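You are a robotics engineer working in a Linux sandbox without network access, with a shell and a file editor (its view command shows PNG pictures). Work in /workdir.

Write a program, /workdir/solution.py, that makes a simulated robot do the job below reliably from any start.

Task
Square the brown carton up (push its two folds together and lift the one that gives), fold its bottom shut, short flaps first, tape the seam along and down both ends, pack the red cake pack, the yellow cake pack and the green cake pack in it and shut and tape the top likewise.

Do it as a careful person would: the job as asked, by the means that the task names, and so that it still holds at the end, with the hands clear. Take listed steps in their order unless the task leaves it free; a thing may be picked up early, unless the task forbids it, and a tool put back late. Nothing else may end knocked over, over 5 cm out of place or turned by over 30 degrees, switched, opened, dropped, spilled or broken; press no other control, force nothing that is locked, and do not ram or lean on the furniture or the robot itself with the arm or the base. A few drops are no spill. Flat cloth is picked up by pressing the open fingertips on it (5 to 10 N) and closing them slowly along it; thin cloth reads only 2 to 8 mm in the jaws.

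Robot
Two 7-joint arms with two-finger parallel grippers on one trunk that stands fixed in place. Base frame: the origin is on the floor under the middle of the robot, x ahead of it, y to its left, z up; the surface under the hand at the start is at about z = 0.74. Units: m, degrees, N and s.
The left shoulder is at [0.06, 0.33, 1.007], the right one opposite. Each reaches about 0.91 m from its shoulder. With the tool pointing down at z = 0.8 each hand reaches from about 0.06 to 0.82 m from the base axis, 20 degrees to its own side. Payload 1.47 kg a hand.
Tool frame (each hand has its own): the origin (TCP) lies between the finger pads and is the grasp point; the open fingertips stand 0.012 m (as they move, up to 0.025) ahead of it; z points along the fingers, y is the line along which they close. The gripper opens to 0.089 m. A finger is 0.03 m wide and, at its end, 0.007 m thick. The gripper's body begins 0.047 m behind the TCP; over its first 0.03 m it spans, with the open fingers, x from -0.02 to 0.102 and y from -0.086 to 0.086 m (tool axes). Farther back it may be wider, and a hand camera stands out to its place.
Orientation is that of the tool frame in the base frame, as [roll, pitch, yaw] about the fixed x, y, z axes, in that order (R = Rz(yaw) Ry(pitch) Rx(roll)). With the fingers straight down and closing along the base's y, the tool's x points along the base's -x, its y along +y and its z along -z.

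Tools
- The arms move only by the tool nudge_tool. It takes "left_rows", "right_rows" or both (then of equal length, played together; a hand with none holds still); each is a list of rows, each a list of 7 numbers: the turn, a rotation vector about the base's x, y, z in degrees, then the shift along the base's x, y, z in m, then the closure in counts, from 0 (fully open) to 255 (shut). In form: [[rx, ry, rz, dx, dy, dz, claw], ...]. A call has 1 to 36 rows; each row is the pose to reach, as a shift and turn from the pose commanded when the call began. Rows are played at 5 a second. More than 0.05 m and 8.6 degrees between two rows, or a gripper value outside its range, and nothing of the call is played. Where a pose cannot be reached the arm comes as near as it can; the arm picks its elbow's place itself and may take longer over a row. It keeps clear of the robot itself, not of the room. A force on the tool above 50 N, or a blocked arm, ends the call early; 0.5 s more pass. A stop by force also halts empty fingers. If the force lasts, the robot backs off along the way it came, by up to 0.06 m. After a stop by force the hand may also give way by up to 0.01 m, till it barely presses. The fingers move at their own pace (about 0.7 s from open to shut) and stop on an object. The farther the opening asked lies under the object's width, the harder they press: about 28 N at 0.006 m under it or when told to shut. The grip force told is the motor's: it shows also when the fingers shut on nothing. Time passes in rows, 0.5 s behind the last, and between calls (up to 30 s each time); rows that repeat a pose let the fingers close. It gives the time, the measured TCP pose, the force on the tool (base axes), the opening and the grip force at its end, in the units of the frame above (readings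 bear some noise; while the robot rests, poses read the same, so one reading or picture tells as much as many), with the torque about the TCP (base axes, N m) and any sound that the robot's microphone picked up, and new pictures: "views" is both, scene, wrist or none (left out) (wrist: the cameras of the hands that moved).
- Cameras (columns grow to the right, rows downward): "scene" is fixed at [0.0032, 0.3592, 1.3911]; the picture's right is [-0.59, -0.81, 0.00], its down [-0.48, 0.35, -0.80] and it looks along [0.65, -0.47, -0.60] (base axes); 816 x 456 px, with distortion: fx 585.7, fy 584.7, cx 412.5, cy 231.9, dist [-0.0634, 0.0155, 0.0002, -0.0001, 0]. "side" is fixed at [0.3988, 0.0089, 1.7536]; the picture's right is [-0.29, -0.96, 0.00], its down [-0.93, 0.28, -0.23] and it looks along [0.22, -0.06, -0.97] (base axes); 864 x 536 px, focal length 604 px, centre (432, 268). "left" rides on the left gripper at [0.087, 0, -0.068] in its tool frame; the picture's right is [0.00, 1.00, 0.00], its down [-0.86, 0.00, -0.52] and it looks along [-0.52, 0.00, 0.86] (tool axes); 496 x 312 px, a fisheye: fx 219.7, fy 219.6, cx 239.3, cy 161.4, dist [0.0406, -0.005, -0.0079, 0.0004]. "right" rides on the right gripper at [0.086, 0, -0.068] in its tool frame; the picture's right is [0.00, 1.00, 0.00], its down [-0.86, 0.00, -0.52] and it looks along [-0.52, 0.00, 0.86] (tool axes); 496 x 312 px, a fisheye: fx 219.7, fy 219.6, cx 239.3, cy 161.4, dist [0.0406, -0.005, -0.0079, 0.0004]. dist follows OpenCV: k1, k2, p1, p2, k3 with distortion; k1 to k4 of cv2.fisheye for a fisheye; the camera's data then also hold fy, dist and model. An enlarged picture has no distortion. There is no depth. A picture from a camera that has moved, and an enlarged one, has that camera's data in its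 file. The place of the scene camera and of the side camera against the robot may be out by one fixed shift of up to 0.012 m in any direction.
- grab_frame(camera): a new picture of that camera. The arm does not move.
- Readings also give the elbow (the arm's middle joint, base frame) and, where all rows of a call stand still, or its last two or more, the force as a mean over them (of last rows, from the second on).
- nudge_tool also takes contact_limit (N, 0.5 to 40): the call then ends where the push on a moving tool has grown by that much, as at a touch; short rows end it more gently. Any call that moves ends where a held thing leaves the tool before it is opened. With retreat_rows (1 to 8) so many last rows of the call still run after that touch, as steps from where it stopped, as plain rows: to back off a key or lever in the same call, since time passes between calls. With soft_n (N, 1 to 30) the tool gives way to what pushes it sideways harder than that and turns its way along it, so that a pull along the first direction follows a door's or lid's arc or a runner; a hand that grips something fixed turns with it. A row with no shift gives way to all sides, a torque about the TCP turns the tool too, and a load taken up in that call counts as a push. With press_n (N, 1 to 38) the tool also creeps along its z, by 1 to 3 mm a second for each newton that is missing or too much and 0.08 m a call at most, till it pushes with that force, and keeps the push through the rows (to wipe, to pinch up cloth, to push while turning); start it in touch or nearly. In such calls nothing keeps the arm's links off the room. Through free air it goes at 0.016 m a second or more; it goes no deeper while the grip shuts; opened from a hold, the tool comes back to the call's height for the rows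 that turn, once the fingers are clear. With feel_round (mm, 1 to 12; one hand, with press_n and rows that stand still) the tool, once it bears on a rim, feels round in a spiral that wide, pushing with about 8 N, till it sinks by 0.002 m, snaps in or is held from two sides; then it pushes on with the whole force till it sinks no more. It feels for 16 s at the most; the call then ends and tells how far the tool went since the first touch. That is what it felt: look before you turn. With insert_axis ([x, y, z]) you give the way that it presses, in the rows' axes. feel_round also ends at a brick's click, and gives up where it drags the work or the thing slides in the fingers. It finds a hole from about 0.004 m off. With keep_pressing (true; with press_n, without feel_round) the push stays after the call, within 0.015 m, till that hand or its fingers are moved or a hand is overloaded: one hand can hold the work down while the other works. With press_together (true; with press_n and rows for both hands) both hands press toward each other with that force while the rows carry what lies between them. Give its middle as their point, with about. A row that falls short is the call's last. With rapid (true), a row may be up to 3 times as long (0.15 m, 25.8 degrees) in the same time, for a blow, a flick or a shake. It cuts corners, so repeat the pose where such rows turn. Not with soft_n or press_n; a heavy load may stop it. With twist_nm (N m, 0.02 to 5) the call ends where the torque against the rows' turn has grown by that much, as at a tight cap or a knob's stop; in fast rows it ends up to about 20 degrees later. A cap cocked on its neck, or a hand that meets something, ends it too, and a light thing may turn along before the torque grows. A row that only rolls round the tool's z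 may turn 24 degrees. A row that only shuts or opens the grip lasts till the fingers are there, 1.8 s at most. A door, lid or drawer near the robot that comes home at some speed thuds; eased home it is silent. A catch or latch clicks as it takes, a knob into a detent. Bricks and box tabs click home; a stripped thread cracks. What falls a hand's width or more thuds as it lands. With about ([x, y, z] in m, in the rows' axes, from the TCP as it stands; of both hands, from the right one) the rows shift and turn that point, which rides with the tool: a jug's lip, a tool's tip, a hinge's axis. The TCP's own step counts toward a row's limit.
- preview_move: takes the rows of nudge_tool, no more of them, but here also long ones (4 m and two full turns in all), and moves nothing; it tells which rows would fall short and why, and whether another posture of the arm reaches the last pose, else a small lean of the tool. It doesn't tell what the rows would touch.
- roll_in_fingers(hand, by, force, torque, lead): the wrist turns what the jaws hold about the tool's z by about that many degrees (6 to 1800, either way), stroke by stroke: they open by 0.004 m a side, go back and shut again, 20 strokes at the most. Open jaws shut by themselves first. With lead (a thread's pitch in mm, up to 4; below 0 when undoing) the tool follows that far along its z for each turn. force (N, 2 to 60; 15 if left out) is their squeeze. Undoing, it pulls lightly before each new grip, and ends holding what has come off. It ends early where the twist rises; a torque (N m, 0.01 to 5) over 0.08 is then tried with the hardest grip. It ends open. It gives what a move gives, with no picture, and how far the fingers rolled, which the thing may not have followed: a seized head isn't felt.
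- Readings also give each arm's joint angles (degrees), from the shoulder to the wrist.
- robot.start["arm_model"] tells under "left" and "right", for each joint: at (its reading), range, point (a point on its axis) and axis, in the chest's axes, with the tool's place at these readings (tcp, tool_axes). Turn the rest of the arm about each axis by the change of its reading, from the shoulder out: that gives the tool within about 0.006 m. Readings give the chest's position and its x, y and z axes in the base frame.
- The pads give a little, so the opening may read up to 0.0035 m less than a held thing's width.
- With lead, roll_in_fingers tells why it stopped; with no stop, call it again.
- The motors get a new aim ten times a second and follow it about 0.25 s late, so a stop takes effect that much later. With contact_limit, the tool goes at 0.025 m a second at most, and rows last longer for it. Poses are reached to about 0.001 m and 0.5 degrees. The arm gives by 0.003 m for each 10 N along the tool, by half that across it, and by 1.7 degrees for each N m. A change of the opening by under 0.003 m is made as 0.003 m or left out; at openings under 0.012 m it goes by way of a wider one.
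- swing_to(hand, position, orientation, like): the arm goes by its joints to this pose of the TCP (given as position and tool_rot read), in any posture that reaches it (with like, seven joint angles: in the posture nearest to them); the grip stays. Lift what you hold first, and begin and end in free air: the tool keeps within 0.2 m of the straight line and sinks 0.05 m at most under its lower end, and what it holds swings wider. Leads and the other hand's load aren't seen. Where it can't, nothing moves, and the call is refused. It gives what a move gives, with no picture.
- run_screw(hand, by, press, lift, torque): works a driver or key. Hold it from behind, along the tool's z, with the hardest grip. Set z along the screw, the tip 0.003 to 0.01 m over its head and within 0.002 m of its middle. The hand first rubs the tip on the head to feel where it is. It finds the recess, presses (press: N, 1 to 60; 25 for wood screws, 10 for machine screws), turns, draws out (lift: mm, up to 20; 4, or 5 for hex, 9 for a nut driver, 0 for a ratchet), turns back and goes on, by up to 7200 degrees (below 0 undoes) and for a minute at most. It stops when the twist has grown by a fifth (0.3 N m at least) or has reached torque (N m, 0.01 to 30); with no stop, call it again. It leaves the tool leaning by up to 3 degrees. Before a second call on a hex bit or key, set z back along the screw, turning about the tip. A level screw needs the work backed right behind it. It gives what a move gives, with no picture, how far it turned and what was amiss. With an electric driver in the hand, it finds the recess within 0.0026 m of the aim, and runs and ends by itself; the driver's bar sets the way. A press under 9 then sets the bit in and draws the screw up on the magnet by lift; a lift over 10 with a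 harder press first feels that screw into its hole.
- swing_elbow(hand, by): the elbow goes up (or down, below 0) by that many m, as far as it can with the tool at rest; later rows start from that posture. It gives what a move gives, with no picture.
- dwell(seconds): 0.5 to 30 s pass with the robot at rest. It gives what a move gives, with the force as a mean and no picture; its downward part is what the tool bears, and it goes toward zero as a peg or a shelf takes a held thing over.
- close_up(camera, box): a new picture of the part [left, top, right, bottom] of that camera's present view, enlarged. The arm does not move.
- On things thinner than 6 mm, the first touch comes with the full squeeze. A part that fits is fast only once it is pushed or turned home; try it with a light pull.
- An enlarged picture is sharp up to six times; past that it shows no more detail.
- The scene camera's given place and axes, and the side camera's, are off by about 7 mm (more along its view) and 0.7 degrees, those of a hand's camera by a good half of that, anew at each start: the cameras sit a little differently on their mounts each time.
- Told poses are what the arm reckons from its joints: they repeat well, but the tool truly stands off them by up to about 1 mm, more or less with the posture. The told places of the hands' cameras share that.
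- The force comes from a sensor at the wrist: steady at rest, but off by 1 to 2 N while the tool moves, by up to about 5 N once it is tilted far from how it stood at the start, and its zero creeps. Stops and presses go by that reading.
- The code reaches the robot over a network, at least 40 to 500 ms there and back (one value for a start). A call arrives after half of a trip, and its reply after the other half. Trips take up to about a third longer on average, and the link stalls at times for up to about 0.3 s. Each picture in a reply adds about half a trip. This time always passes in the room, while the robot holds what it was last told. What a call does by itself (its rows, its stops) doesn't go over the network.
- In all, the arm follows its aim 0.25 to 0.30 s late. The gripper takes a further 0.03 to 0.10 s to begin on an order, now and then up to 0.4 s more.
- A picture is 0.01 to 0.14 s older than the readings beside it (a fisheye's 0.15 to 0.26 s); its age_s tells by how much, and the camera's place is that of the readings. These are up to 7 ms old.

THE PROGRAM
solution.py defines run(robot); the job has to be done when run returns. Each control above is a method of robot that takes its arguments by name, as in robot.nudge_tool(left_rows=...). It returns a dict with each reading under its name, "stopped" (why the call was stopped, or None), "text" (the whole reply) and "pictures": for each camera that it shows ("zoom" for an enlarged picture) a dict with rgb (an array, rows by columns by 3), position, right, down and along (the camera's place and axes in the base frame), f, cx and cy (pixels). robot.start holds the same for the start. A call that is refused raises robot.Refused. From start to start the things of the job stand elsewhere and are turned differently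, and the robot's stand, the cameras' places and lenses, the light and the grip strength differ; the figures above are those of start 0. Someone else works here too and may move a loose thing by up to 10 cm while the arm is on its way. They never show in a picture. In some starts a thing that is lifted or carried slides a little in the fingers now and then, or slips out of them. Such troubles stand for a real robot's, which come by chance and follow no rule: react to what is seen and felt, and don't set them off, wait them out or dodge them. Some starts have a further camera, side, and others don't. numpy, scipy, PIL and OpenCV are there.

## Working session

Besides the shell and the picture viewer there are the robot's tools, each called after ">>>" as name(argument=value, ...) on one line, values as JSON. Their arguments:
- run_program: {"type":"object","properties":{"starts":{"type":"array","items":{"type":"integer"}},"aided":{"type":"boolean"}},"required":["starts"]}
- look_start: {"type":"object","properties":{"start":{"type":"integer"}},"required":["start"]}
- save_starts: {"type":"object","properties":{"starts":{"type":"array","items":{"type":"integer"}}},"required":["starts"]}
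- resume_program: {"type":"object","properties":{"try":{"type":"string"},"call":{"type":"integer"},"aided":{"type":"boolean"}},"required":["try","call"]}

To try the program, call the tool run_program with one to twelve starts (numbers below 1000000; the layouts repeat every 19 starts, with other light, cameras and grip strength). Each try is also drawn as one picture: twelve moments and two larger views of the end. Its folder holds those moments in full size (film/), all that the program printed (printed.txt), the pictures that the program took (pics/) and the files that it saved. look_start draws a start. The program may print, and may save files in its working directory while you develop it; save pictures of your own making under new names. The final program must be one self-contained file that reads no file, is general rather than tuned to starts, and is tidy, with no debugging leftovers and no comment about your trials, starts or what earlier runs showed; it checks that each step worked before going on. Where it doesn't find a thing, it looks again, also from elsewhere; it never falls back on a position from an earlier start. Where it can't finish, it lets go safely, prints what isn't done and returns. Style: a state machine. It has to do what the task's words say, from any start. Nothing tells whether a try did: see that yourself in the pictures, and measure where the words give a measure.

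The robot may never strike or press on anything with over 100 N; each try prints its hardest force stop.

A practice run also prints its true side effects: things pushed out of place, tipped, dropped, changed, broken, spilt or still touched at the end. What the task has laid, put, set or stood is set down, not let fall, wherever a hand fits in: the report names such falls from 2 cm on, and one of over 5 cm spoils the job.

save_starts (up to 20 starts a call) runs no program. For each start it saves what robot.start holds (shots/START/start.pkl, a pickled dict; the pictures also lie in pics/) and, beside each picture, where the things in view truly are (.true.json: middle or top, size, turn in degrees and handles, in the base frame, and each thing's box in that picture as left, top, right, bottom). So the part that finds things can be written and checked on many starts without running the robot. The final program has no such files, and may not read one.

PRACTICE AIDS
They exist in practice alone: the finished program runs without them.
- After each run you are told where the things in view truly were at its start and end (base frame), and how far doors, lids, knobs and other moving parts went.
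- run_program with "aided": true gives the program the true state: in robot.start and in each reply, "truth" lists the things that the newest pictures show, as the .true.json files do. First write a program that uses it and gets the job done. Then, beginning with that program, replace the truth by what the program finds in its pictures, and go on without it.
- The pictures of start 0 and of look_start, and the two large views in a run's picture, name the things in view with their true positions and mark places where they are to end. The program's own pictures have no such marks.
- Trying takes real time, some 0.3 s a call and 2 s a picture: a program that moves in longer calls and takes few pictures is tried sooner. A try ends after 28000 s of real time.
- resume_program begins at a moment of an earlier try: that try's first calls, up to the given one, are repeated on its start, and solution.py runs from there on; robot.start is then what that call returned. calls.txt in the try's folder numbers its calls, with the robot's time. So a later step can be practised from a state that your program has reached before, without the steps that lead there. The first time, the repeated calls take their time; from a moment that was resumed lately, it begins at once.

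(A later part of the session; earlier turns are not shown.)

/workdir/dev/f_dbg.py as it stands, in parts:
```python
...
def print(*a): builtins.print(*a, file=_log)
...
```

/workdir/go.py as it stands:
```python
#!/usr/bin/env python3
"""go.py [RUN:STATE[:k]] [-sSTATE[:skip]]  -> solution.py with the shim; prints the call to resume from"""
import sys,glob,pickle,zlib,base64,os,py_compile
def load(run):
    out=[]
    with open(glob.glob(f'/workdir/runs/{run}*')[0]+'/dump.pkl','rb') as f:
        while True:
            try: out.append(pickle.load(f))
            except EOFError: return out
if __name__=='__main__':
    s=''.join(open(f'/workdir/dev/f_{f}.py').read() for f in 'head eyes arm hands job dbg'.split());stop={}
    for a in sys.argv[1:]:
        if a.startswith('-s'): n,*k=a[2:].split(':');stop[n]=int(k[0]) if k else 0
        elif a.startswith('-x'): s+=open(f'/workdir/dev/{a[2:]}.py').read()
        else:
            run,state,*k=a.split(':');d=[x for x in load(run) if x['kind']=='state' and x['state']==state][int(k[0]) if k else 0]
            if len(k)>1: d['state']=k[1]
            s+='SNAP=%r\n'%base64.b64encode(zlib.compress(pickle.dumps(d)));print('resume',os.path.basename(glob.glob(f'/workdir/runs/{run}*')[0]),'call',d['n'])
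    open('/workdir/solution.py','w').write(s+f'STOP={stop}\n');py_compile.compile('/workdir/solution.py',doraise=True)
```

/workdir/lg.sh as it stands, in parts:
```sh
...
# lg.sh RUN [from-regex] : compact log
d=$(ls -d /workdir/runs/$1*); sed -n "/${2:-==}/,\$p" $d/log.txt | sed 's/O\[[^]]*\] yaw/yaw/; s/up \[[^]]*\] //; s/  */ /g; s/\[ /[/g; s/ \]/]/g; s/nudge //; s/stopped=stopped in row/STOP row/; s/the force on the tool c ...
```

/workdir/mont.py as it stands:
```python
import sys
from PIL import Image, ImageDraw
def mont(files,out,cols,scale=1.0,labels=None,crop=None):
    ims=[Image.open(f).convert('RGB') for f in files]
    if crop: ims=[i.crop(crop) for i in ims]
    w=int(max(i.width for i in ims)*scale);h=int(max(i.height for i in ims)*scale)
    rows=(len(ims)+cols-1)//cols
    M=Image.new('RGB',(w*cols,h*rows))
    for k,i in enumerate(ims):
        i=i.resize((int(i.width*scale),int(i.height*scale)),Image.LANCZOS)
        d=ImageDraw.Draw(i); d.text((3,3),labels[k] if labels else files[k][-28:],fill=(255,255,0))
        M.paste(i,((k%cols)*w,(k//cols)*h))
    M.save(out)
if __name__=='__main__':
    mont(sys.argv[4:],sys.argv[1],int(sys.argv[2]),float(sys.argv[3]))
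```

```bash
cd /workdir && grep -h -o "short[a-z_ ]*=.*" runs/0*/log.txt | cut -c1-200 | head -5; grep -n "hands.heard = ''" -A8 dev/f_job.py | tail -12; grep -B3 -A3 "snap" runs/052_start11/log.txt | sed 's/ nudge//' | cut -c1-130 | tail -12
```

```text
825-            if 'rip' in hands.heard or not again:
826-                return
--
856:        hands.heard = ''
857-        hands.move(0.05, right=[seam.pose(seam.down[1], 0.005), *seam.route()[-2:]])
858-        for extra in (0.13, 0.16):
859-            if 'snap' not in hands.heard:
860-                hands.move(0.05, right=[seam.pose(seam.down[1], 0.025, extra)])
861-        hands.move(0.08, left=second.poses[:1])
862-        self.expect((90,) * 4, (1, 1, 8, 8))
863-        return 'return_gun'
864-
      [292] t=467 L[ 0.505 -0.053  0.979] F[ 1.8 -0.3  5.4] w0.0108 g0 
== return_gun call 292 t=467 cpu=55
      [296] t=474 L[0.45 0.36 1.02] F[ 0.2 -0.1 -0.2] w0.0888 g0 
--
      [699] t=1138 R[0.362 0.101 1.003] F[-1.4  4.6 -4.3] w0.0224 g22 heard=rip
      [700] t=1138 R[0.363 0.099 1.003] F[-1.9  5.4 -4. ] w0.0224 g22 
      [701] t=1139 R[0.363 0.097 1.004] F[-1.7  5.8 -4.1] w0.0228 g22 
      [702] t=1141 R[0.364 0.098 0.96 ] F[-1.5  4.9 -4.6] w0.0228 g22 heard=rip, snap, rip
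      [703] t=1145 R[0.353 0.134 1.06 ] F[-0.3  0.5 -4.9] w0.0220 g21 heard=snap
      [704] t=1146 L[ 0.504 -0.072  0.888] F[1.2 0.  5.4] w0.0100 g0 stopped=stopped in row 4 (left hand): the held thing left the
      [705] t=1147 L[ 0.505 -0.071  0.9  ] F[ 1.2 -0.1  5.5] w0.0100 g0 
== return_gun call 705 t=1147 cpu=130
```

```bash
cd /workdir && grep -h "short" runs/0[0-3]*/log.txt runs/0[0-3]*/printed.txt 2>/dev/null | grep -v "fold_short\|short flap" | cut -c1-420 | head -8; grep -n "short" dev/base0.py | head
```

```text
  preview left hand would fall short: row 7, 8, 9, 10 (row 7: the arm is stretched; short by 0.009 m and 0.0 degrees; no clear posture reaches the last pose from here; it does with the tool turned by [10.0, -27.0, 8.0] degrees about the base axes) {'stopped': None, 'left hand would fall short': 'row 7, 8, 9, 10 (row 7: the arm is stretched; short by 0.009 m and 0.0 degrees; no clear posture reaches the last pose from
  preview left hand would fall short: row 4, 5, 6, 7, 8, 9, 10, 11, 12, 13, 14, 15, 16, 17, 18, 19, 20, 21 (row 4: the arm is stretched; short by 0.01 m and 0.0 degrees; no clear posture reaches the last pose from here; it does with the tool turned by [-13.0, -27.0, 4.0] degrees about the base axes) {'stopped': None, 'left hand would fall short': 'row 4, 5, 6, 7, 8, 9, 10, 11, 12, 13, 14, 15, 16, 17, 18, 19, 20, 21 (
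75:                short=[k for k in r if 'short' in k and h in k]
76:                if short: print('  SHORT',h,str(r[short[0]])[:120])
77:                s.cmd[h]=s.pose(h) if r['stopped'] or short or 'press_n' in opt or 'soft_n' in opt else (p,R)
```

```bash
cd /workdir && grep -h "SHORT" runs/0*/log.txt runs/0*/printed.txt 2>/dev/null | cut -c1-250 | head -4; grep -h -i "fell short\|falls short" runs/0*/log.txt runs/0*/printed.txt | cut -c1-300 | head -3; cat > dev/x2.py <<'EOF'
def EXTRA(job, spy):
    real = job.hands.call
    def call(name, **k):
        r = real(name, **k)
        if name == 'nudge_tool' and spy.n > 698: print('TEXT', {a: len(b) if type(b) is list else b for a, b in k.items()}, np.array(k.get('right_rows', [0]))[-1], r['text'][:900], list(r))
        return r
    job.hands.call = call
EOF
./go.py 052_start15:tape:1 -sreturn_gun -xx2
```

```text
resume 052_start15 call 637
```

```bash
cd /workdir && f() { grep -v "fit [ryg]" | sed 's/ nudge//; s/red\[.*//; s/the commanded pose.*//; s/ up \[.*th / th /' | cut -c1-165; }; echo ---10; awk '/== turn_over call 336/,/== recover call 344/' runs/052_start10/log.txt | f; awk '/== tape call 773/,/== end/' runs/052_start10/log.txt | f | tail -32
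```

```text
---10
== turn_over call 336 t=536 cpu=68
    plan left (63, 80, 1) [0.8 1.1 1.5 1.5] [ -60.  -13.  127.  156. -116.   65.   85.]
    plan right (45, 30, -1) [1.2 1.5 1.5 1.5] [ 104.  -25. -116.  129.   38.   52.   18.]
      [339] t=542 R[ 0.515 -0.287  0.877] F[0.1 0.2 0.4] w0.0587 g0 
      refused swing_to left: it found no way there; nothing moved
      refused swing_to left: it found no way there; nothing moved
      refused swing_to left: it found no way there; nothing moved
      [344] swing left [ -60.   28.  119.  168. -106.   93.   60.] -> [ -61.   33.  125.  173. -123.   90.   58.] 0.0s gaps 0.067 0.343 GOT [ -60.   28.  119.  168. 
      [344] swing left [-61.  19. 114. 162. -87.  94.  63.] -> [ -61.   33.  125.  173. -123.   90.   58.] 1.3s gaps 0.056 0.343 GOT [ -60.   28.  119.  168. -106.  
      [344] swing left [-69. -30.  90. 126.  23.  98.  78.] -> [ -61.   33.  125.  173. -123.   90.   58.] 5.9s gaps 0.056 0.343 GOT [ -60.   28.  119.  168. -106.  
turn_over: the left arm cannot swing there
== recover call 344 t=550 cpu=70
      [820] t=1330 R[0.389 0.11  1.011] F[0.8 0.2 3.3] w0.0220 g21 heard=rip
      [821] t=1332 R[0.384 0.128 1.015] F[ 0.9  0.9 -3.4] w0.0220 g21 
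      [822] t=1333 R[0.385 0.124 1.015] F[ 0.6  1.  -3.6] w0.0220 g21 
      [823] t=1334 R[0.386 0.12  1.015] F[ 0.4  0.9 -3.5] w0.0220 g21 
      [824] t=1335 R[0.388 0.117 1.015] F[ 0.5  0.7 -3.8] w0.0220 g20 
      [825] t=1336 R[0.389 0.113 1.016] F[ 0.   1.7 -1.5] w0.0220 g21 
      [826] t=1337 R[0.391 0.107 1.016] F[ 0.7  0.8 -1.4] w0.0220 g20 
tape: the right hand did not meet what it was to press on
== recover call 826 t=1337 cpu=198
      [827] t=1340 L[0.498 0.003 0.957] F[-0.6  1.   0.1] w0.0105 g0 R[0.378 0.113 1.125] F[ 0.5  0.9 -3.6] w0.0220 g21 heard=snap
      [829] swing right [  92.   13.  -17.   94.  -56.   88. -131.] -> [ 80. -56. -58. 143. -90.  76. -80.] 5.7s gaps 0.040 0.018 GOT [ 76. -52. -58. 143. -88.  71. 
   true [834] C[ 0.46  -0.119  0.787] O[ 0.459 -0.119] yaw -73.9 th 89.3 bb=90 bt=90 fb=90 ft=90 lb=90 lt=90 rt=90 
   feel [-0.001  0.001 -2.01   0.003] q0.64/81
      [835] t=1353 R[ 0.524 -0.516  0.786] F[ 0.5  0.8 -3.4] w0.0220 g21 
      [836] t=1355 R[ 0.524 -0.517  0.769] F[ 0.6  0.9 -2.1] w0.0220 g20 stopped=stopped in row 7 (right hand): the force on the tool changed by as much as was asked
      [837] t=1356 R[ 0.523 -0.517  0.768] F[0.7 0.8 0.6] w0.0467 g0 
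      [838] t=1358 R[ 0.523 -0.516  0.869] F[0.6 0.7 0.5] w0.0467 g0 
== take_stock call 838 t=1358 cpu=200
      [841] t=1363 L[ 0.384 -0.076  1.068] F[-0.3 -0.1 -0.7] w0.0887 g0 
      [844] swing right [  71.  -36. -112.  145.  -53.   -8.   -7.] -> [ 130.   24. -130.  115.   29.   83.   84.] 5.0s gaps 0.036 0.070 GOT [ 125.   28. -127.  115.
      [845] t=1370 R[ 0.458 -0.207  1.068] F[0.5 0.5 0.6] w0.0887 g0 
   true [847, 848] C[ 0.46  -0.12   0.787] O[ 0.459 -0.119] yaw -73.9 th 89.3 bb=90 bt=90 fb=90 ft=90 lb=90 lt=90 rb=90 rt=90 
   fit Gun[ 0.595 -0.487][6.941 0.    0.    0.   ] q0.92/46
   fit Carton[ 0.458 -0.119][-73.9  89.5  90.   90.   88.   88.2] q0.95/253
== check_tape call 848 t=1371 cpu=206
      [851] swing right [ 125.   28. -127.  114.   32.   85.   81.] -> [ 125.   27. -136.  123.   38.   84.   73.] 1.0s gaps 0.200 0.151 GOT [ 120.   30. -133.  122.
   true [853, 854] C[ 0.46  -0.119  0.787] O[ 0.459 -0.119] yaw -73.9 th 89.3 bb=90 bt=90 fb=90 ft=90 lb=90 lt=90 rt=90 
   fit Carton[ 0.458 -0.117][-74.4  88.6  90.   90.   89.6  89. ] q0.91/311
taped [1 1 1 1 1 1 1 1 1 1 1 1 0 0 1 1 1 1]
Not done: the tape is not seen to stick all along its way
The carton is packed, and taped at both ends.
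== end call 854 t=1382 cpu=207 Carton[ 0.458 -0.117][-74.4  88.6  90.   90.   89.6  89. ] q0.91/311 
```

```bash
cd /workdir && f() { grep -v "fit [ryg]" | sed 's/ nudge//; s/red\[.*//; s/the commanded pose.*//; s/ up \[.*th / th /' | cut -c1-165; }; echo ---14; awk '/== fold_long call 168/,/== recover call 220/' runs/052_start14/log.txt | f; echo ---13;  awk '/== fold_long call 176/,/== recover call 221/' runs/052_start13/log.txt | f | tail -18
```

```text
---14
== fold_long call 168 t=326 cpu=36
      [170] t=331 L[ 0.524 -0.007  1.128] F[-0.1 -0.2  0.2] w0.0884 g0 
      [172] t=334 R[ 0.592 -0.257  1.128] F[-0.2  0.5 -0.6] w0.0887 g0 
   true [174, 175] C[ 0.593 -0.125  0.866] O[ 0.593 -0.124] yaw -71.7 th 89.4 ft=1 lb=73 rb=71 
   fit Gun[ 0.674 -0.453][21.567  0.     0.     0.   ] q0.75/88
   fit Carton[ 0.592 -0.126][-72.2  89.7  65.1  65.1   0.6   1. ] q0.81/299
    plan left (40, 30, -0.02) [1.4 1.5 1.5 1.5] [-17.  34.  86. 108. -84.  59. -70.]
    plan right (0, -8, 1, 0.045) [1.  1.  1.5 1.5] [ 149.  -38. -105.   84.  -40.   79.   26.]
    plan right (-10, 15, -45) [0.4 1.5 0.9 1.5] [ 34.  41. -30.  62.  37.  75.  31.]
      [183] swing left [-18.  30.  93.  94. -72.  68. -85.] -> [-17.  34.  86. 108. -84.  59. -70.] 1.5s gaps 0.013 0.068 GOT [-16.  31.  83. 109. -82.  56. -70.]
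      [184] t=358 L[ 0.493 -0.127  1.036] F[-0.1  0.   0.5] w0.0000 g20 
   true [188, 189] C[ 0.593 -0.125  0.866] O[ 0.593 -0.124] yaw -71.7 th 89.4 ft=1 lb=73 rb=71 
   fit Carton[ 0.595 -0.128][-71.7  91.4  71.9  69.7   0.6  -0.2] q0.87/264
      [190] t=368 R[ 0.634 -0.112  0.918] F[-0.7  0.5  2.8] w0.0887 g0 
      [191] t=373 L[ 0.551 -0.11   0.947] F[ 0.  -1.1  5.7] w0.0000 g20 
      [192] t=375 R[ 0.618 -0.117  1.033] F[ 0.5  0.4 -0.1] w0.0887 g0 
      [193] t=376 L[ 0.551 -0.11   0.944] F[ 0.3 -1.2  5.5] w0.0000 g20 
      [194] t=377 L[ 0.551 -0.11   0.942] F[ 0.3 -1.4  5.3] w0.0000 g20 
      [195] t=378 L[ 0.551 -0.11   0.941] F[-0.9  0.3  9.4] w0.0000 g20 
      [199] swing right [ 51.   0. -39. 101.   8.  71.  73.] -> [ 34.  41. -30.  62.  37.  75.  31.] 2.0s gaps -0.009 0.067 
      [200] t=388 R[ 0.7   -0.077  0.994] F[-7.2 -0.8  5.7] w0.0264 g27 
      [201] t=393 R[ 0.611 -0.11   0.968] F[ 2.  -1.5 29. ] w0.0163 g18 
      [202] t=394 R[ 0.611 -0.11   0.968] F[ 3.2 -1.2 25.2] w0.0168 g18 
      [203] t=395 R[ 0.61  -0.111  0.967] F[ 4.9 -0.8 21.2] w0.0168 g18 
      [204] t=396 R[ 0.61  -0.111  0.968] F[ 5.9 -1.1 18.9] w0.0168 g18 
      [205] t=397 R[ 0.61  -0.111  0.968] F[ 7.5 -0.9 14.9] w0.0168 g19 
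      [206] t=399 R[ 0.609 -0.112  0.968] F[ 8.1 -0.5 13.4] w0.0168 g19 
      [208] t=412 L[ 0.52  -0.119  0.995] F[-0.3  0.   0.2] w0.0000 g20 R[ 0.634 -0.098  1.015] F[-0.3  0.7 -0.3] w0.0128 g1 stopped=stopped in row 5 (right hand): t
      [209] t=414 L[ 0.494 -0.127  1.056] F[-0.1 -0.2  0.1] w0.0000 g20 R[ 0.66  -0.09   1.074] F[ 0.   0.9 -0.3] w0.0104 g0 
== take_gun call 209 t=414 cpu=42
      [210] swing right [ 37.  31. -32.  65.  32.  81.  33.] -> [ 49.  26. -71.  75.  44. 101.  75.] 2.0s gaps 0.092 0.041 GOT [ 47.  24. -68.  75.  42. 100.  76.]
      [211] t=418 R[ 0.592 -0.261  1.128] F[ 0.   0.5 -0.6] w0.0887 g0 
      [214] t=423 L[ 0.476 -0.059  1.128] F[-0.1 -0.1  0.2] w0.0884 g0 
   true [216, 217] C[ 0.59  -0.126  0.866] O[ 0.587 -0.124] yaw -29.5 th 87.6 bb=25 fb=53 ft=4 lb=89 rb=88 
   fit Gun[ 0.674 -0.452][20.4  0.   0.   0. ] q0.81/80
   fit Carton[ 0.592 -0.127][-29.3  92.   87.   87.   56.6  27.7] q0.79/308
   true [220] C[ 0.59  -0.125  0.866] O[ 0.587 -0.124] yaw -29.5 th 87.6 bb=25 fb=53 ft=4 lb=89 rb=88 
   fit Carton[ 0.528 -0.057][-127.4   92.5   87.1   87.    58.6   28.6] q0.38/171
   fit Gun[ 0.674 -0.454][21.106  0.     0.     0.   ] q0.72/132
take_gun: the arms have no clear way along the seam
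== recover call 220 t=432 cpu=48
---13
      [204] t=317 R[ 0.648 -0.115  0.989] F[-7.3 -3.5  1.3] w0.0152 g15 
      [205] t=319 R[ 0.619 -0.124  0.997] F[ 1.3 -0.1  0. ] w0.0104 g1 stopped=stopped in row 5 (right hand): the held thing left the tool; 
      [206] t=322 R[ 0.56  -0.143  0.962] F[-0.6 -3.3 31. ] w0.0108 g2 
      [207] t=323 R[ 0.559 -0.143  0.962] F[-0.1 -3.1 25.9] w0.0108 g3 
      [208] t=324 R[ 0.559 -0.143  0.962] F[ 0.  -2.7 23.5] w0.0112 g3 
      [209] t=325 R[ 0.558 -0.143  0.962] F[ 1.4 -2.3 17.2] w0.0112 g3 
      [210] t=326 R[ 0.558 -0.143  0.963] F[ 2.3 -1.7 11.8] w0.0112 g4 
      [211] t=326 R[ 0.558 -0.143  0.963] F[ 2.7 -1.4  9.8] w0.0116 g4 
      [213] t=340 L[ 0.442 -0.156  1.06 ] F[-0.1 -0.2  0.2] w0.0000 g20 R[ 0.611 -0.123  1.077] F[-0.7 -0.7 -1.3] w0.0100 g0 
== take_gun call 213 t=340 cpu=45
      [216] t=345 L[ 0.426 -0.088  1.128] F[ 0.2 -0.1  0. ] w0.0888 g0 
      [217] swing right [ 139.  -29. -114.   86.    3.   70.   89.] -> [ 124.   -7. -113.   84.    3.   91.  101.] 1.4s gaps 0.097 0.133 GOT [ 120.   -8. -108.   85.
      [218] t=348 R[ 0.542 -0.242  1.147] F[-0.2 -0.5 -1. ] w0.0888 g0 
   true [220, 221] C[ 0.513 -0.16   0.866] O[ 0.513 -0.16 ] yaw -73.9 th 90.1 fb=52 ft=4 lb=87 rb=87 
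   fit Gun[ 0.673 -0.566][-1.396  0.     0.     0.   ] q0.85/106
   fit Carton[ 0.512 -0.159][-73.8  89.9  87.   87.3  54.3   0.1] q0.76/301
take_gun: a long flap stands up again
== recover call 221 t=349 cpu=49
```

```bash
cd /workdir && f() { grep -v "fit [ryg]" | sed 's/ nudge//; s/red\[.*//; s/the commanded pose.*//; s/ up \[.*th / th /' | cut -c1-165; }; echo ---10; awk '/== tape call 773/,/\[820\]/' runs/052_start10/log.txt | f | grep "feel\|R\[" | cut -c1-100 | sed -n '1,60p' | awk 'NR<=4 || NR%2==0'; echo ---18; awk '/== tape call 251/,/== recover call 351/' runs/052_start18/log.txt | f | grep -v "true\|fit Car\|w0.0680\|w0.088"; grep -n "Not done\|side" runs/052_start18/printed.txt; ls runs/052_start18/pics | tail -32 | head -8
```

```text
---10
   feel [-0.     0.001 -1.808  0.002] q0.64/83
   feel [ 0.001  0.    -1.317  0.002] q0.75/83
      [793] t=1290 R[ 0.498 -0.264  0.998] F[ 0.8  0.2 -3.8] w0.0220 g21 
      [794] t=1290 R[ 0.497 -0.259  0.998] F[ 0.9  0.1 -3.5] w0.0220 g21 
      [796] t=1292 R[ 0.495 -0.251  0.998] F[ 2.  -4.  -2.8] w0.0220 g21 heard=rip
      [798] t=1294 R[ 0.494 -0.246  0.998] F[ 2.3 -5.6 -2.6] w0.0227 g21 
      [800] t=1298 R[ 0.492 -0.242  1.068] F[ 0.6  0.8 -3.4] w0.0220 g21 
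      [802] t=1300 R[ 0.493 -0.243  1.063] F[ 0.6  0.6 -3.3] w0.0220 g21 
      [804] t=1302 R[ 0.492 -0.243  1.063] F[1.1 0.  3.4] w0.0220 g21 
      [806] t=1306 R[ 0.457 -0.123  1.062] F[ 0.9 -0.4  4.3] w0.0220 g20 heard=rip
      [817] t=1321 R[ 0.457 -0.122  1.062] F[0.6 1.5 3.4] w0.0220 g21 
      [819] t=1328 R[0.409 0.04  1.033] F[0.6 1.  2.8] w0.0220 g21 heard=rip, rip
---18
== tape call 251 t=454 cpu=57
   feel [ 0.     0.003 -2.05   0.002] q0.80/81
    plan left (0.08, -40, 60, 180) [0.4 1.5 1.5 1.5] [-21.  61.  69.  81.   6.  52. -84.]
    plan left (0.075, 35, -1) [0.3 1.1 1.5 1.5] [ -2.  21.  47. 101.  -2.  32. -24.]
      [257] swing t=464 R[ 0.583 -0.575  0.841] F[-0.3 -0.6  0.6] w0.0000 g22 stopped=stopped (right hand): the held thing left the tool; 
      [257] swing right [-34.  36.  -7. 120. -65. -36.  33.] -> [-29.  31. -24. 123. -74. -53. -26.] 2.3s gaps 0.040 0.330 GOT [-33.  34. -14. 123. -67. -44.   5.]
tape: stopped (right hand): the held thing left the tool; 
== recover call 257 t=464 cpu=59
      [258] t=468 R[ 0.571 -0.576  1.046] F[-0.1 -0.8  0.3] w0.0000 g23 
== find_gun call 258 t=468 cpu=59
      [261] swing right [ -28.   14.  -21.  103. -114.  -46.   62.] -> [ 65.   4. -96.  79. -49.  39.  53.] 4.9s gaps 0.231 0.337 GOT [ 64.   5. -97.  79. -46.  37. 
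      [263] swing right [ 64.   5. -97.  79. -46.  37.  52.] -> [ 130.  -38. -139.   47.  -24.  101.   59.] 3.3s gaps 0.285 0.338 GOT [ 128.  -40. -134.   47.  -28. 
      [267] swing right [ 128.  -40. -134.   47.  -28.  101.   60.] -> [ 101.  -24. -136.   76.   -2.   86.   92.] 2.3s gaps 0.289 0.340 GOT [  98.  -25. -131.   76.
      [270] swing right [  98.  -25. -131.   76.   -4.   85.   94.] -> [  84.    8. -131.  107.   20.   71.  113.] 2.1s gaps 0.289 0.353 GOT [  77.    9. -125.  107.
   fallen Gun[ 0.658 -0.569][ 15.422  -2.217 361.217   0.002] q0.81/377
== fetch_gun call 272 t=487 cpu=63
      [279] t=503 R[ 0.59  -0.606  0.869] F[-0.2 -0.7  0.2] w0.0676 g0 
   fit Gun[ 0.657 -0.57 ][ 15.513  -2.217 361.217   0.002] q0.70/135
      [282] t=506 R[ 0.591 -0.605  0.824] F[-0.1 -0.6  0.5] w0.0676 g0 
      [283] t=510 R[ 0.591 -0.605  0.77 ] F[-0.7 -0.5  1.7] w0.0676 g0 
      [284] t=511 R[ 0.59  -0.606  0.77 ] F[-0.9 -0.5  2.8] w0.0221 g28 
      [285] t=513 R[ 0.59  -0.606  0.814] F[-0.1 -0.7 -4. ] w0.0221 g28 
   feel [0.    0.003 0.595 0.001] q0.84/81
      [290] t=522 R[ 0.607 -0.563  0.791] F[ 0.8 -1.9  2.7] w0.0221 g28 
      [291] t=523 R[ 0.606 -0.562  0.791] F[ 0.  -1.2 -1.1] w0.0221 g28 stopped=stopped in row 2 (right hand): the force on the tool changed by as much as was asked;
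      [292] t=524 R[ 0.607 -0.561  0.791] F[-0.3 -0.8  0.3] w0.0464 g0 
      [293] t=526 R[ 0.606 -0.561  0.891] F[-0.3 -0.9  0.4] w0.0468 g0 
== find_gun call 293 t=526 cpu=67
== take_stock call 307 t=544 cpu=71
   fit Gun[ 0.677 -0.541][-0.165  0.     0.     0.   ] q0.81/90
== take_gun call 314 t=557 cpu=78
   fit Gun[ 0.677 -0.541][-0.11  0.    0.    0.  ] q0.79/94
   fit Gun[ 0.677 -0.542][0.667 0.    0.    0.   ] q0.84/118
    plan left (0.08, -40, 60, 180) [0.4 1.5 1.5 1.5] [-19.  56.  63.  81.  14.  53. -88.]
    plan left (0.075, 35, -1) [0.2 1.  1.5 1.5] [  3.  19.  42. 101.   2.  32. -27.]
      [324] t=586 R[ 0.602 -0.561  0.87 ] F[-0.5 -1.   0.6] w0.0676 g0 
   fit Gun[ 0.677 -0.543][0.978 0.    0.    0.   ] q0.66/120
      [327] t=589 R[ 0.603 -0.561  0.825] F[-0.4 -1.   0.5] w0.0676 g0 
      [328] t=592 R[ 0.603 -0.561  0.77 ] F[-0.2 -1.   0.5] w0.0676 g0 
      [329] t=594 R[ 0.602 -0.561  0.77 ] F[-0.3 -0.7  0.8] w0.0221 g28 
      [330] t=596 R[ 0.602 -0.561  0.814] F[-0.2 -1.1 -3.9] w0.0221 g28 
== tape call 330 t=596 cpu=88
   feel [ 0.     0.004 -2.556  0.001] q0.80/81
    plan left (0.08, -40, 60, 180) [0.4 1.5 1.5 1.5] [-19.  56.  63.  81.  14.  53. -88.]
    plan left (0.075, 35, -1) [0.3 1.  1.5 1.5] [  3.  19.  42. 101.   2.  32. -27.]
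      [337] swing t=608 R[ 0.656 -0.574  0.922] F[-0.3 -0.9  0.6] w0.0000 g22 stopped=stopped (right hand): the held thing left the tool; 
      [337] swing right [-32.  36.  -9. 122. -63. -38.  31.] -> [-18.  41. -31.  91. -92. -52. -34.] 4.4s gaps 0.040 0.292 GOT [-19.  40. -30.  92. -92. -51. -28.]
tape: stopped (right hand): the held thing left the tool; 
== recover call 337 t=608 cpu=90
      [338] t=611 R[ 0.643 -0.575  1.043] F[-0.4 -0.8  0.2] w0.0000 g22 
== find_gun call 338 t=611 cpu=90
find_gun: the tape gun is not to be seen
== recover call 351 t=631 cpu=90
351_right.json
351_right.png
357_left.json
357_left.png
358_right.json
358_right.png
361_left.json
361_left.png
```

```bash
cd /workdir && ls runs/052_start18/pics/*.png | tail -32 | tr '\n' ' ' | sed 's|runs/052_start18/pics/||g'; ls runs/052_start18/film; python3 mont.py v/a.png 3 0.85 $(ls runs/052_start18/pics/*_right.png | awk -F/ '{split($4,a,"_"); if (a[1]+0>=326 && a[1]+0<=365) print}' | head -9)
```

```text
227_left.png 228_right.png 244_left.png 245_right.png 276_left.png 277_right.png 281_right.png 287_right.png 294_right.png 308_right.png 311_right.png 314_right.png 324_right.png 332_right.png 344_right.png 347_right.png 351_right.png 357_left.png 358_right.png 361_left.png 362_right.png 365_right.png 371_right.png 378_right.png 390_right.png 398_right.png 405_right.png 412_right.png 419_right.png 427_right.png 434_right.png 441_right.png 00_0s.png
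01_22s.png
02_63s.png
03_90s.png
04_115s.png
05_150s.png
06_211s.png
07_265s.png
08_340s.png
09_429s.png
10_597s.png
11_694s.png
```

View /workdir/v/a.png

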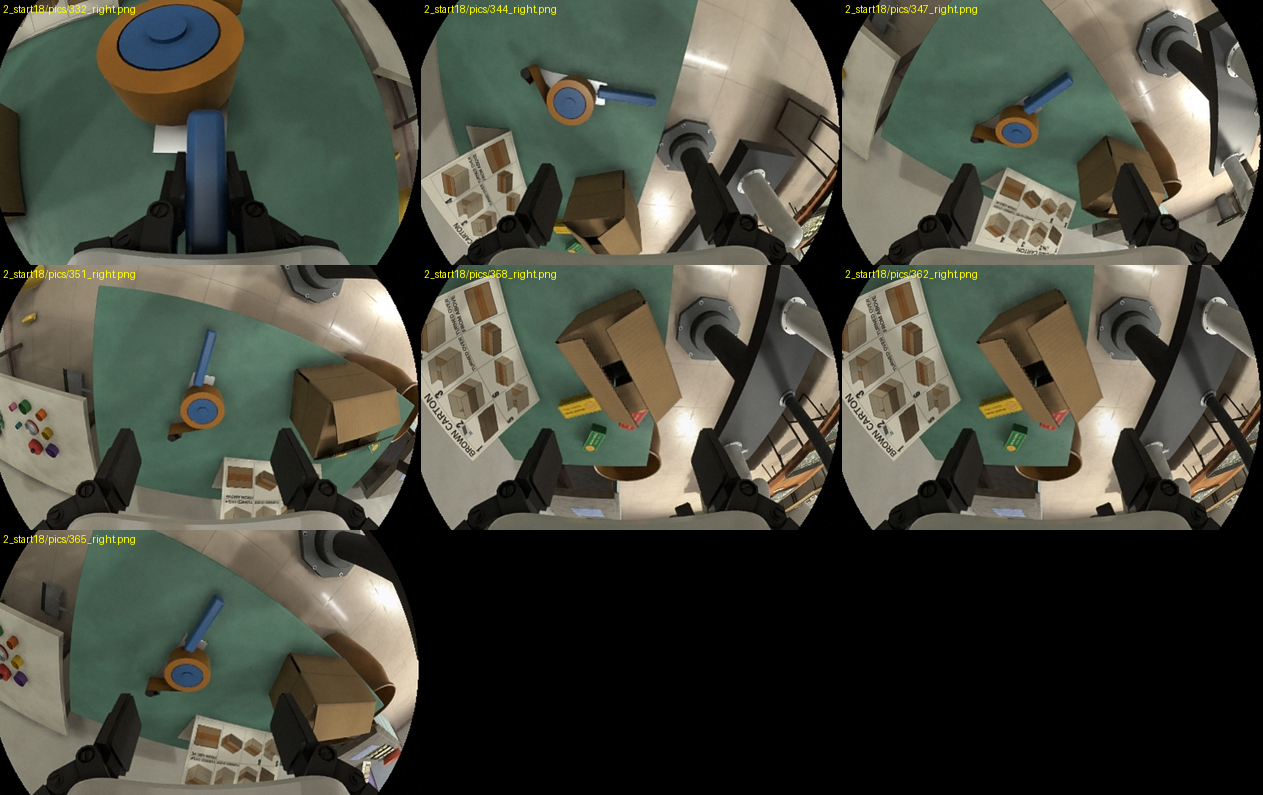

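```bash
cd /workdir && python3 mont.py v/a.png 3 0.85 runs/052_start18/pics/{390,398,405,412,419}_right.png runs/052_start18/film/11_694s.png
```

```text
(no output)
```

View /workdir/v/a.png

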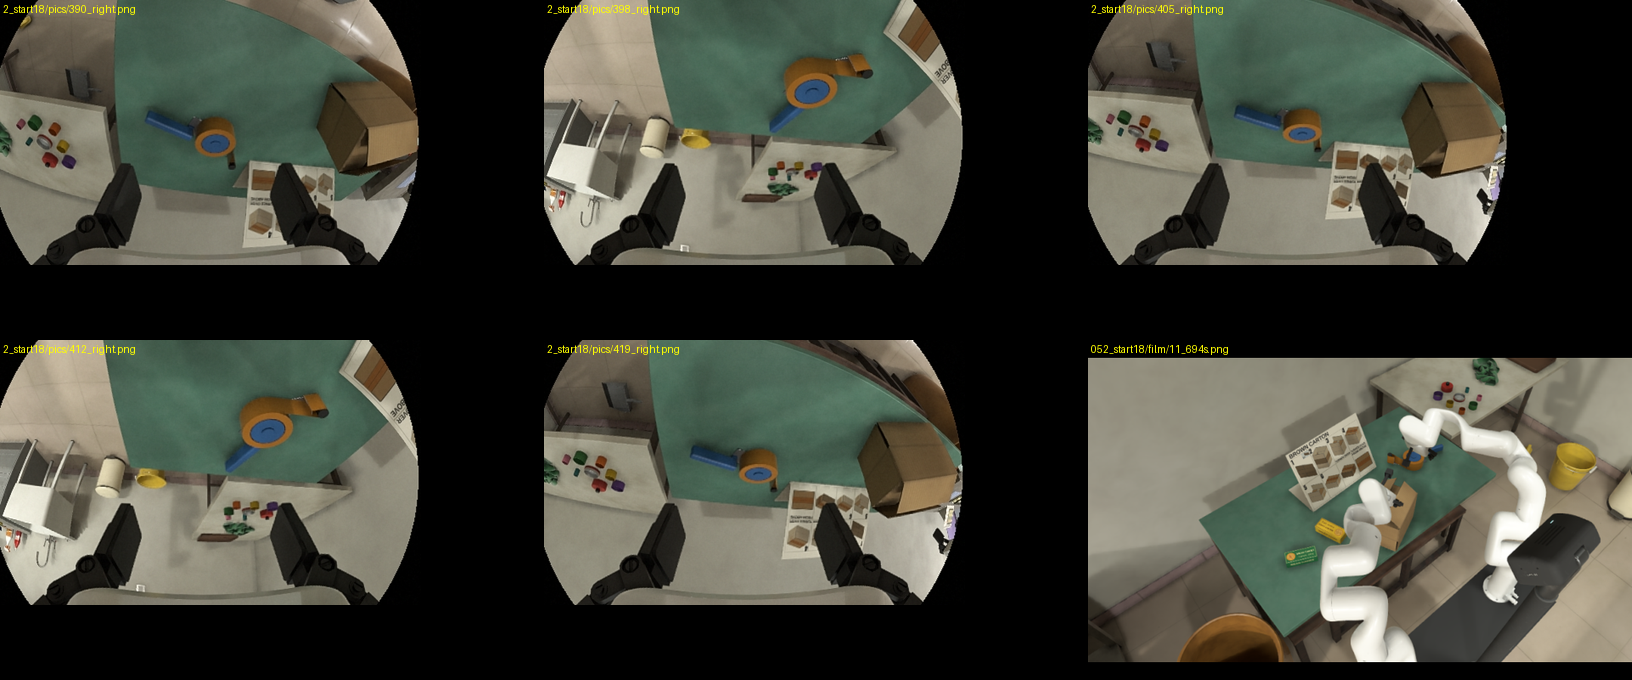

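>>> resume_program(try="052_start15", call=637, aided=false)

```text
start 15: the program ran to its end; ended at 1193 s after 64 calls; force stops 0; side effects: order gun is still touched; picture: runs/053_start15/film.png
truly, at the start (base frame, m): brown carton middle [0.52, -0.198, 0.742], turned -94.0 degrees; red cake pack middle [0.495, -0.014, 0.759], turned -176.0 degrees; brown carton inside top [0.481, -0.195, 0.823], turned -94.0 degrees; yellow cake pack middle [0.548, 0.11, 0.759], turned 83.0 degrees; green cake pack middle [0.773, 0.119, 0.759], turned -114.0 degrees; brown carton left bottom flap middle [0.44, -0.167, 0.748], turned to 0.0 degrees (shut 90.0, open 0.0); brown carton front bottom flap middle [0.434, -0.192, 0.742], turned to 0.0 degrees (shut 90.0, open 0.0); brown carton back bottom flap middle [0.422, -0.351, 0.751], turned to 0.0 degrees (shut 90.0, open 0.0); brown carton left wall middle [0.522, -0.173, 0.748], turned to 2.0 degrees (shut 90.0, open 0.0); brown carton right bottom flap middle [0.424, -0.377, 0.745], turned to -0.0 degrees (shut 90.0, open 0.0); brown carton back wall middle [0.508, -0.358, 0.751], turned to 178.0 degrees (shut 90.0, open 0.0); brown carton right wall middle [0.506, -0.383, 0.745], turned to 2.0 degrees (shut 90.0, open 0.0); brown carton left top flap middle [0.604, -0.179, 0.748], turned to 0.0 degrees (shut 90.0, open 0.0); brown carton front top flap middle [0.606, -0.205, 0.742], turned to 0.0 degrees (shut 90.0, open 0.0); brown carton back top flap middle [0.594, -0.364, 0.751], turned to 0.0 degrees (shut 90.0, open 0.0); brown carton right top flap middle [0.589, -0.389, 0.745], turned to -0.0 degrees (shut 90.0, open 0.0)
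truly, at the end (base frame, m): brown carton middle [0.55, -0.14, 0.787], turned -66.0 degrees; red cake pack middle [0.508, -0.243, 0.766], turned -156.0 degrees; brown carton inside top [0.476, -0.173, 0.748], turned -66.0 degrees; yellow cake pack middle [0.441, -0.104, 0.766], turned 24.0 degrees; green cake pack middle [0.475, -0.174, 0.766], turned -156.0 degrees; brown carton front top flap middle [0.513, -0.157, 0.833], turned to 90.3 degrees (shut 90.0, open 0.0); blue tape gun middle [0.401, -0.003, 0.952], turned -65.0 degrees; brown carton left top flap middle [0.448, -0.113, 0.829], turned to 90.0 degrees (shut 90.0, open 0.0); brown carton back top flap middle [0.438, -0.19, 0.833], turned to 90.3 degrees (shut 90.0, open 0.0); brown carton left wall middle [0.432, -0.076, 0.787], turned to 90.0 degrees (shut 90.0, open 0.0); brown carton right top flap middle [0.503, -0.234, 0.829], turned to 90.0 degrees (shut 90.0, open 0.0); brown carton front bottom flap middle [0.513, -0.157, 0.742], turned to 90.0 degrees (shut 90.0, open 0.0); brown carton left bottom flap middle [0.448, -0.113, 0.745], turned to 89.7 degrees (shut 90.0, open 0.0); brown carton back wall middle [0.401, -0.207, 0.787], turned to 90.0 degrees (shut 90.0, open 0.0); brown carton back bottom flap middle [0.438, -0.19, 0.742], turned to 90.0 degrees (shut 90.0, open 0.0); brown carton right bottom flap middle [0.503, -0.234, 0.745], turned to 89.7 degrees (shut 90.0, open 0.0)
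truly, parts that move: brown carton left bottom flap turns from 90 (shut) to 0 (open) degrees: 0 at the start, 0 to 121 on the way, 89.7 at the end; brown carton front bottom flap turns from 90 (shut) to 0 (open) degrees: 0 at the start, 0 to 90.3 on the way, 90 at the end; brown carton back bottom flap turns from 90 (shut) to 0 (open) degrees: 0 at the start, -19 to 90.3 on the way, 90 at the end; brown carton left wall turns from 90 (shut) to 0 (open) degrees: 2 at the start, 2 to 135 on the way, 90 at the end; brown carton right bottom flap turns from 90 (shut) to 0 (open) degrees: -0 at the start, -0 to 123.6 on the way, 89.7 at the end; brown carton back wall turns from 90 (shut) to 0 (open) degrees: 178 at the start, 45 to 178 on the way, 90 at the end; brown carton right wall turns from 90 (shut) to 0 (open) degrees: 2 at the start, 2 to 135 on the way, 90 at the end; brown carton left top flap turns from 90 (shut) to 0 (open) degrees: 0 at the start, 0 to 115.4 on the way, 90 at the end
```

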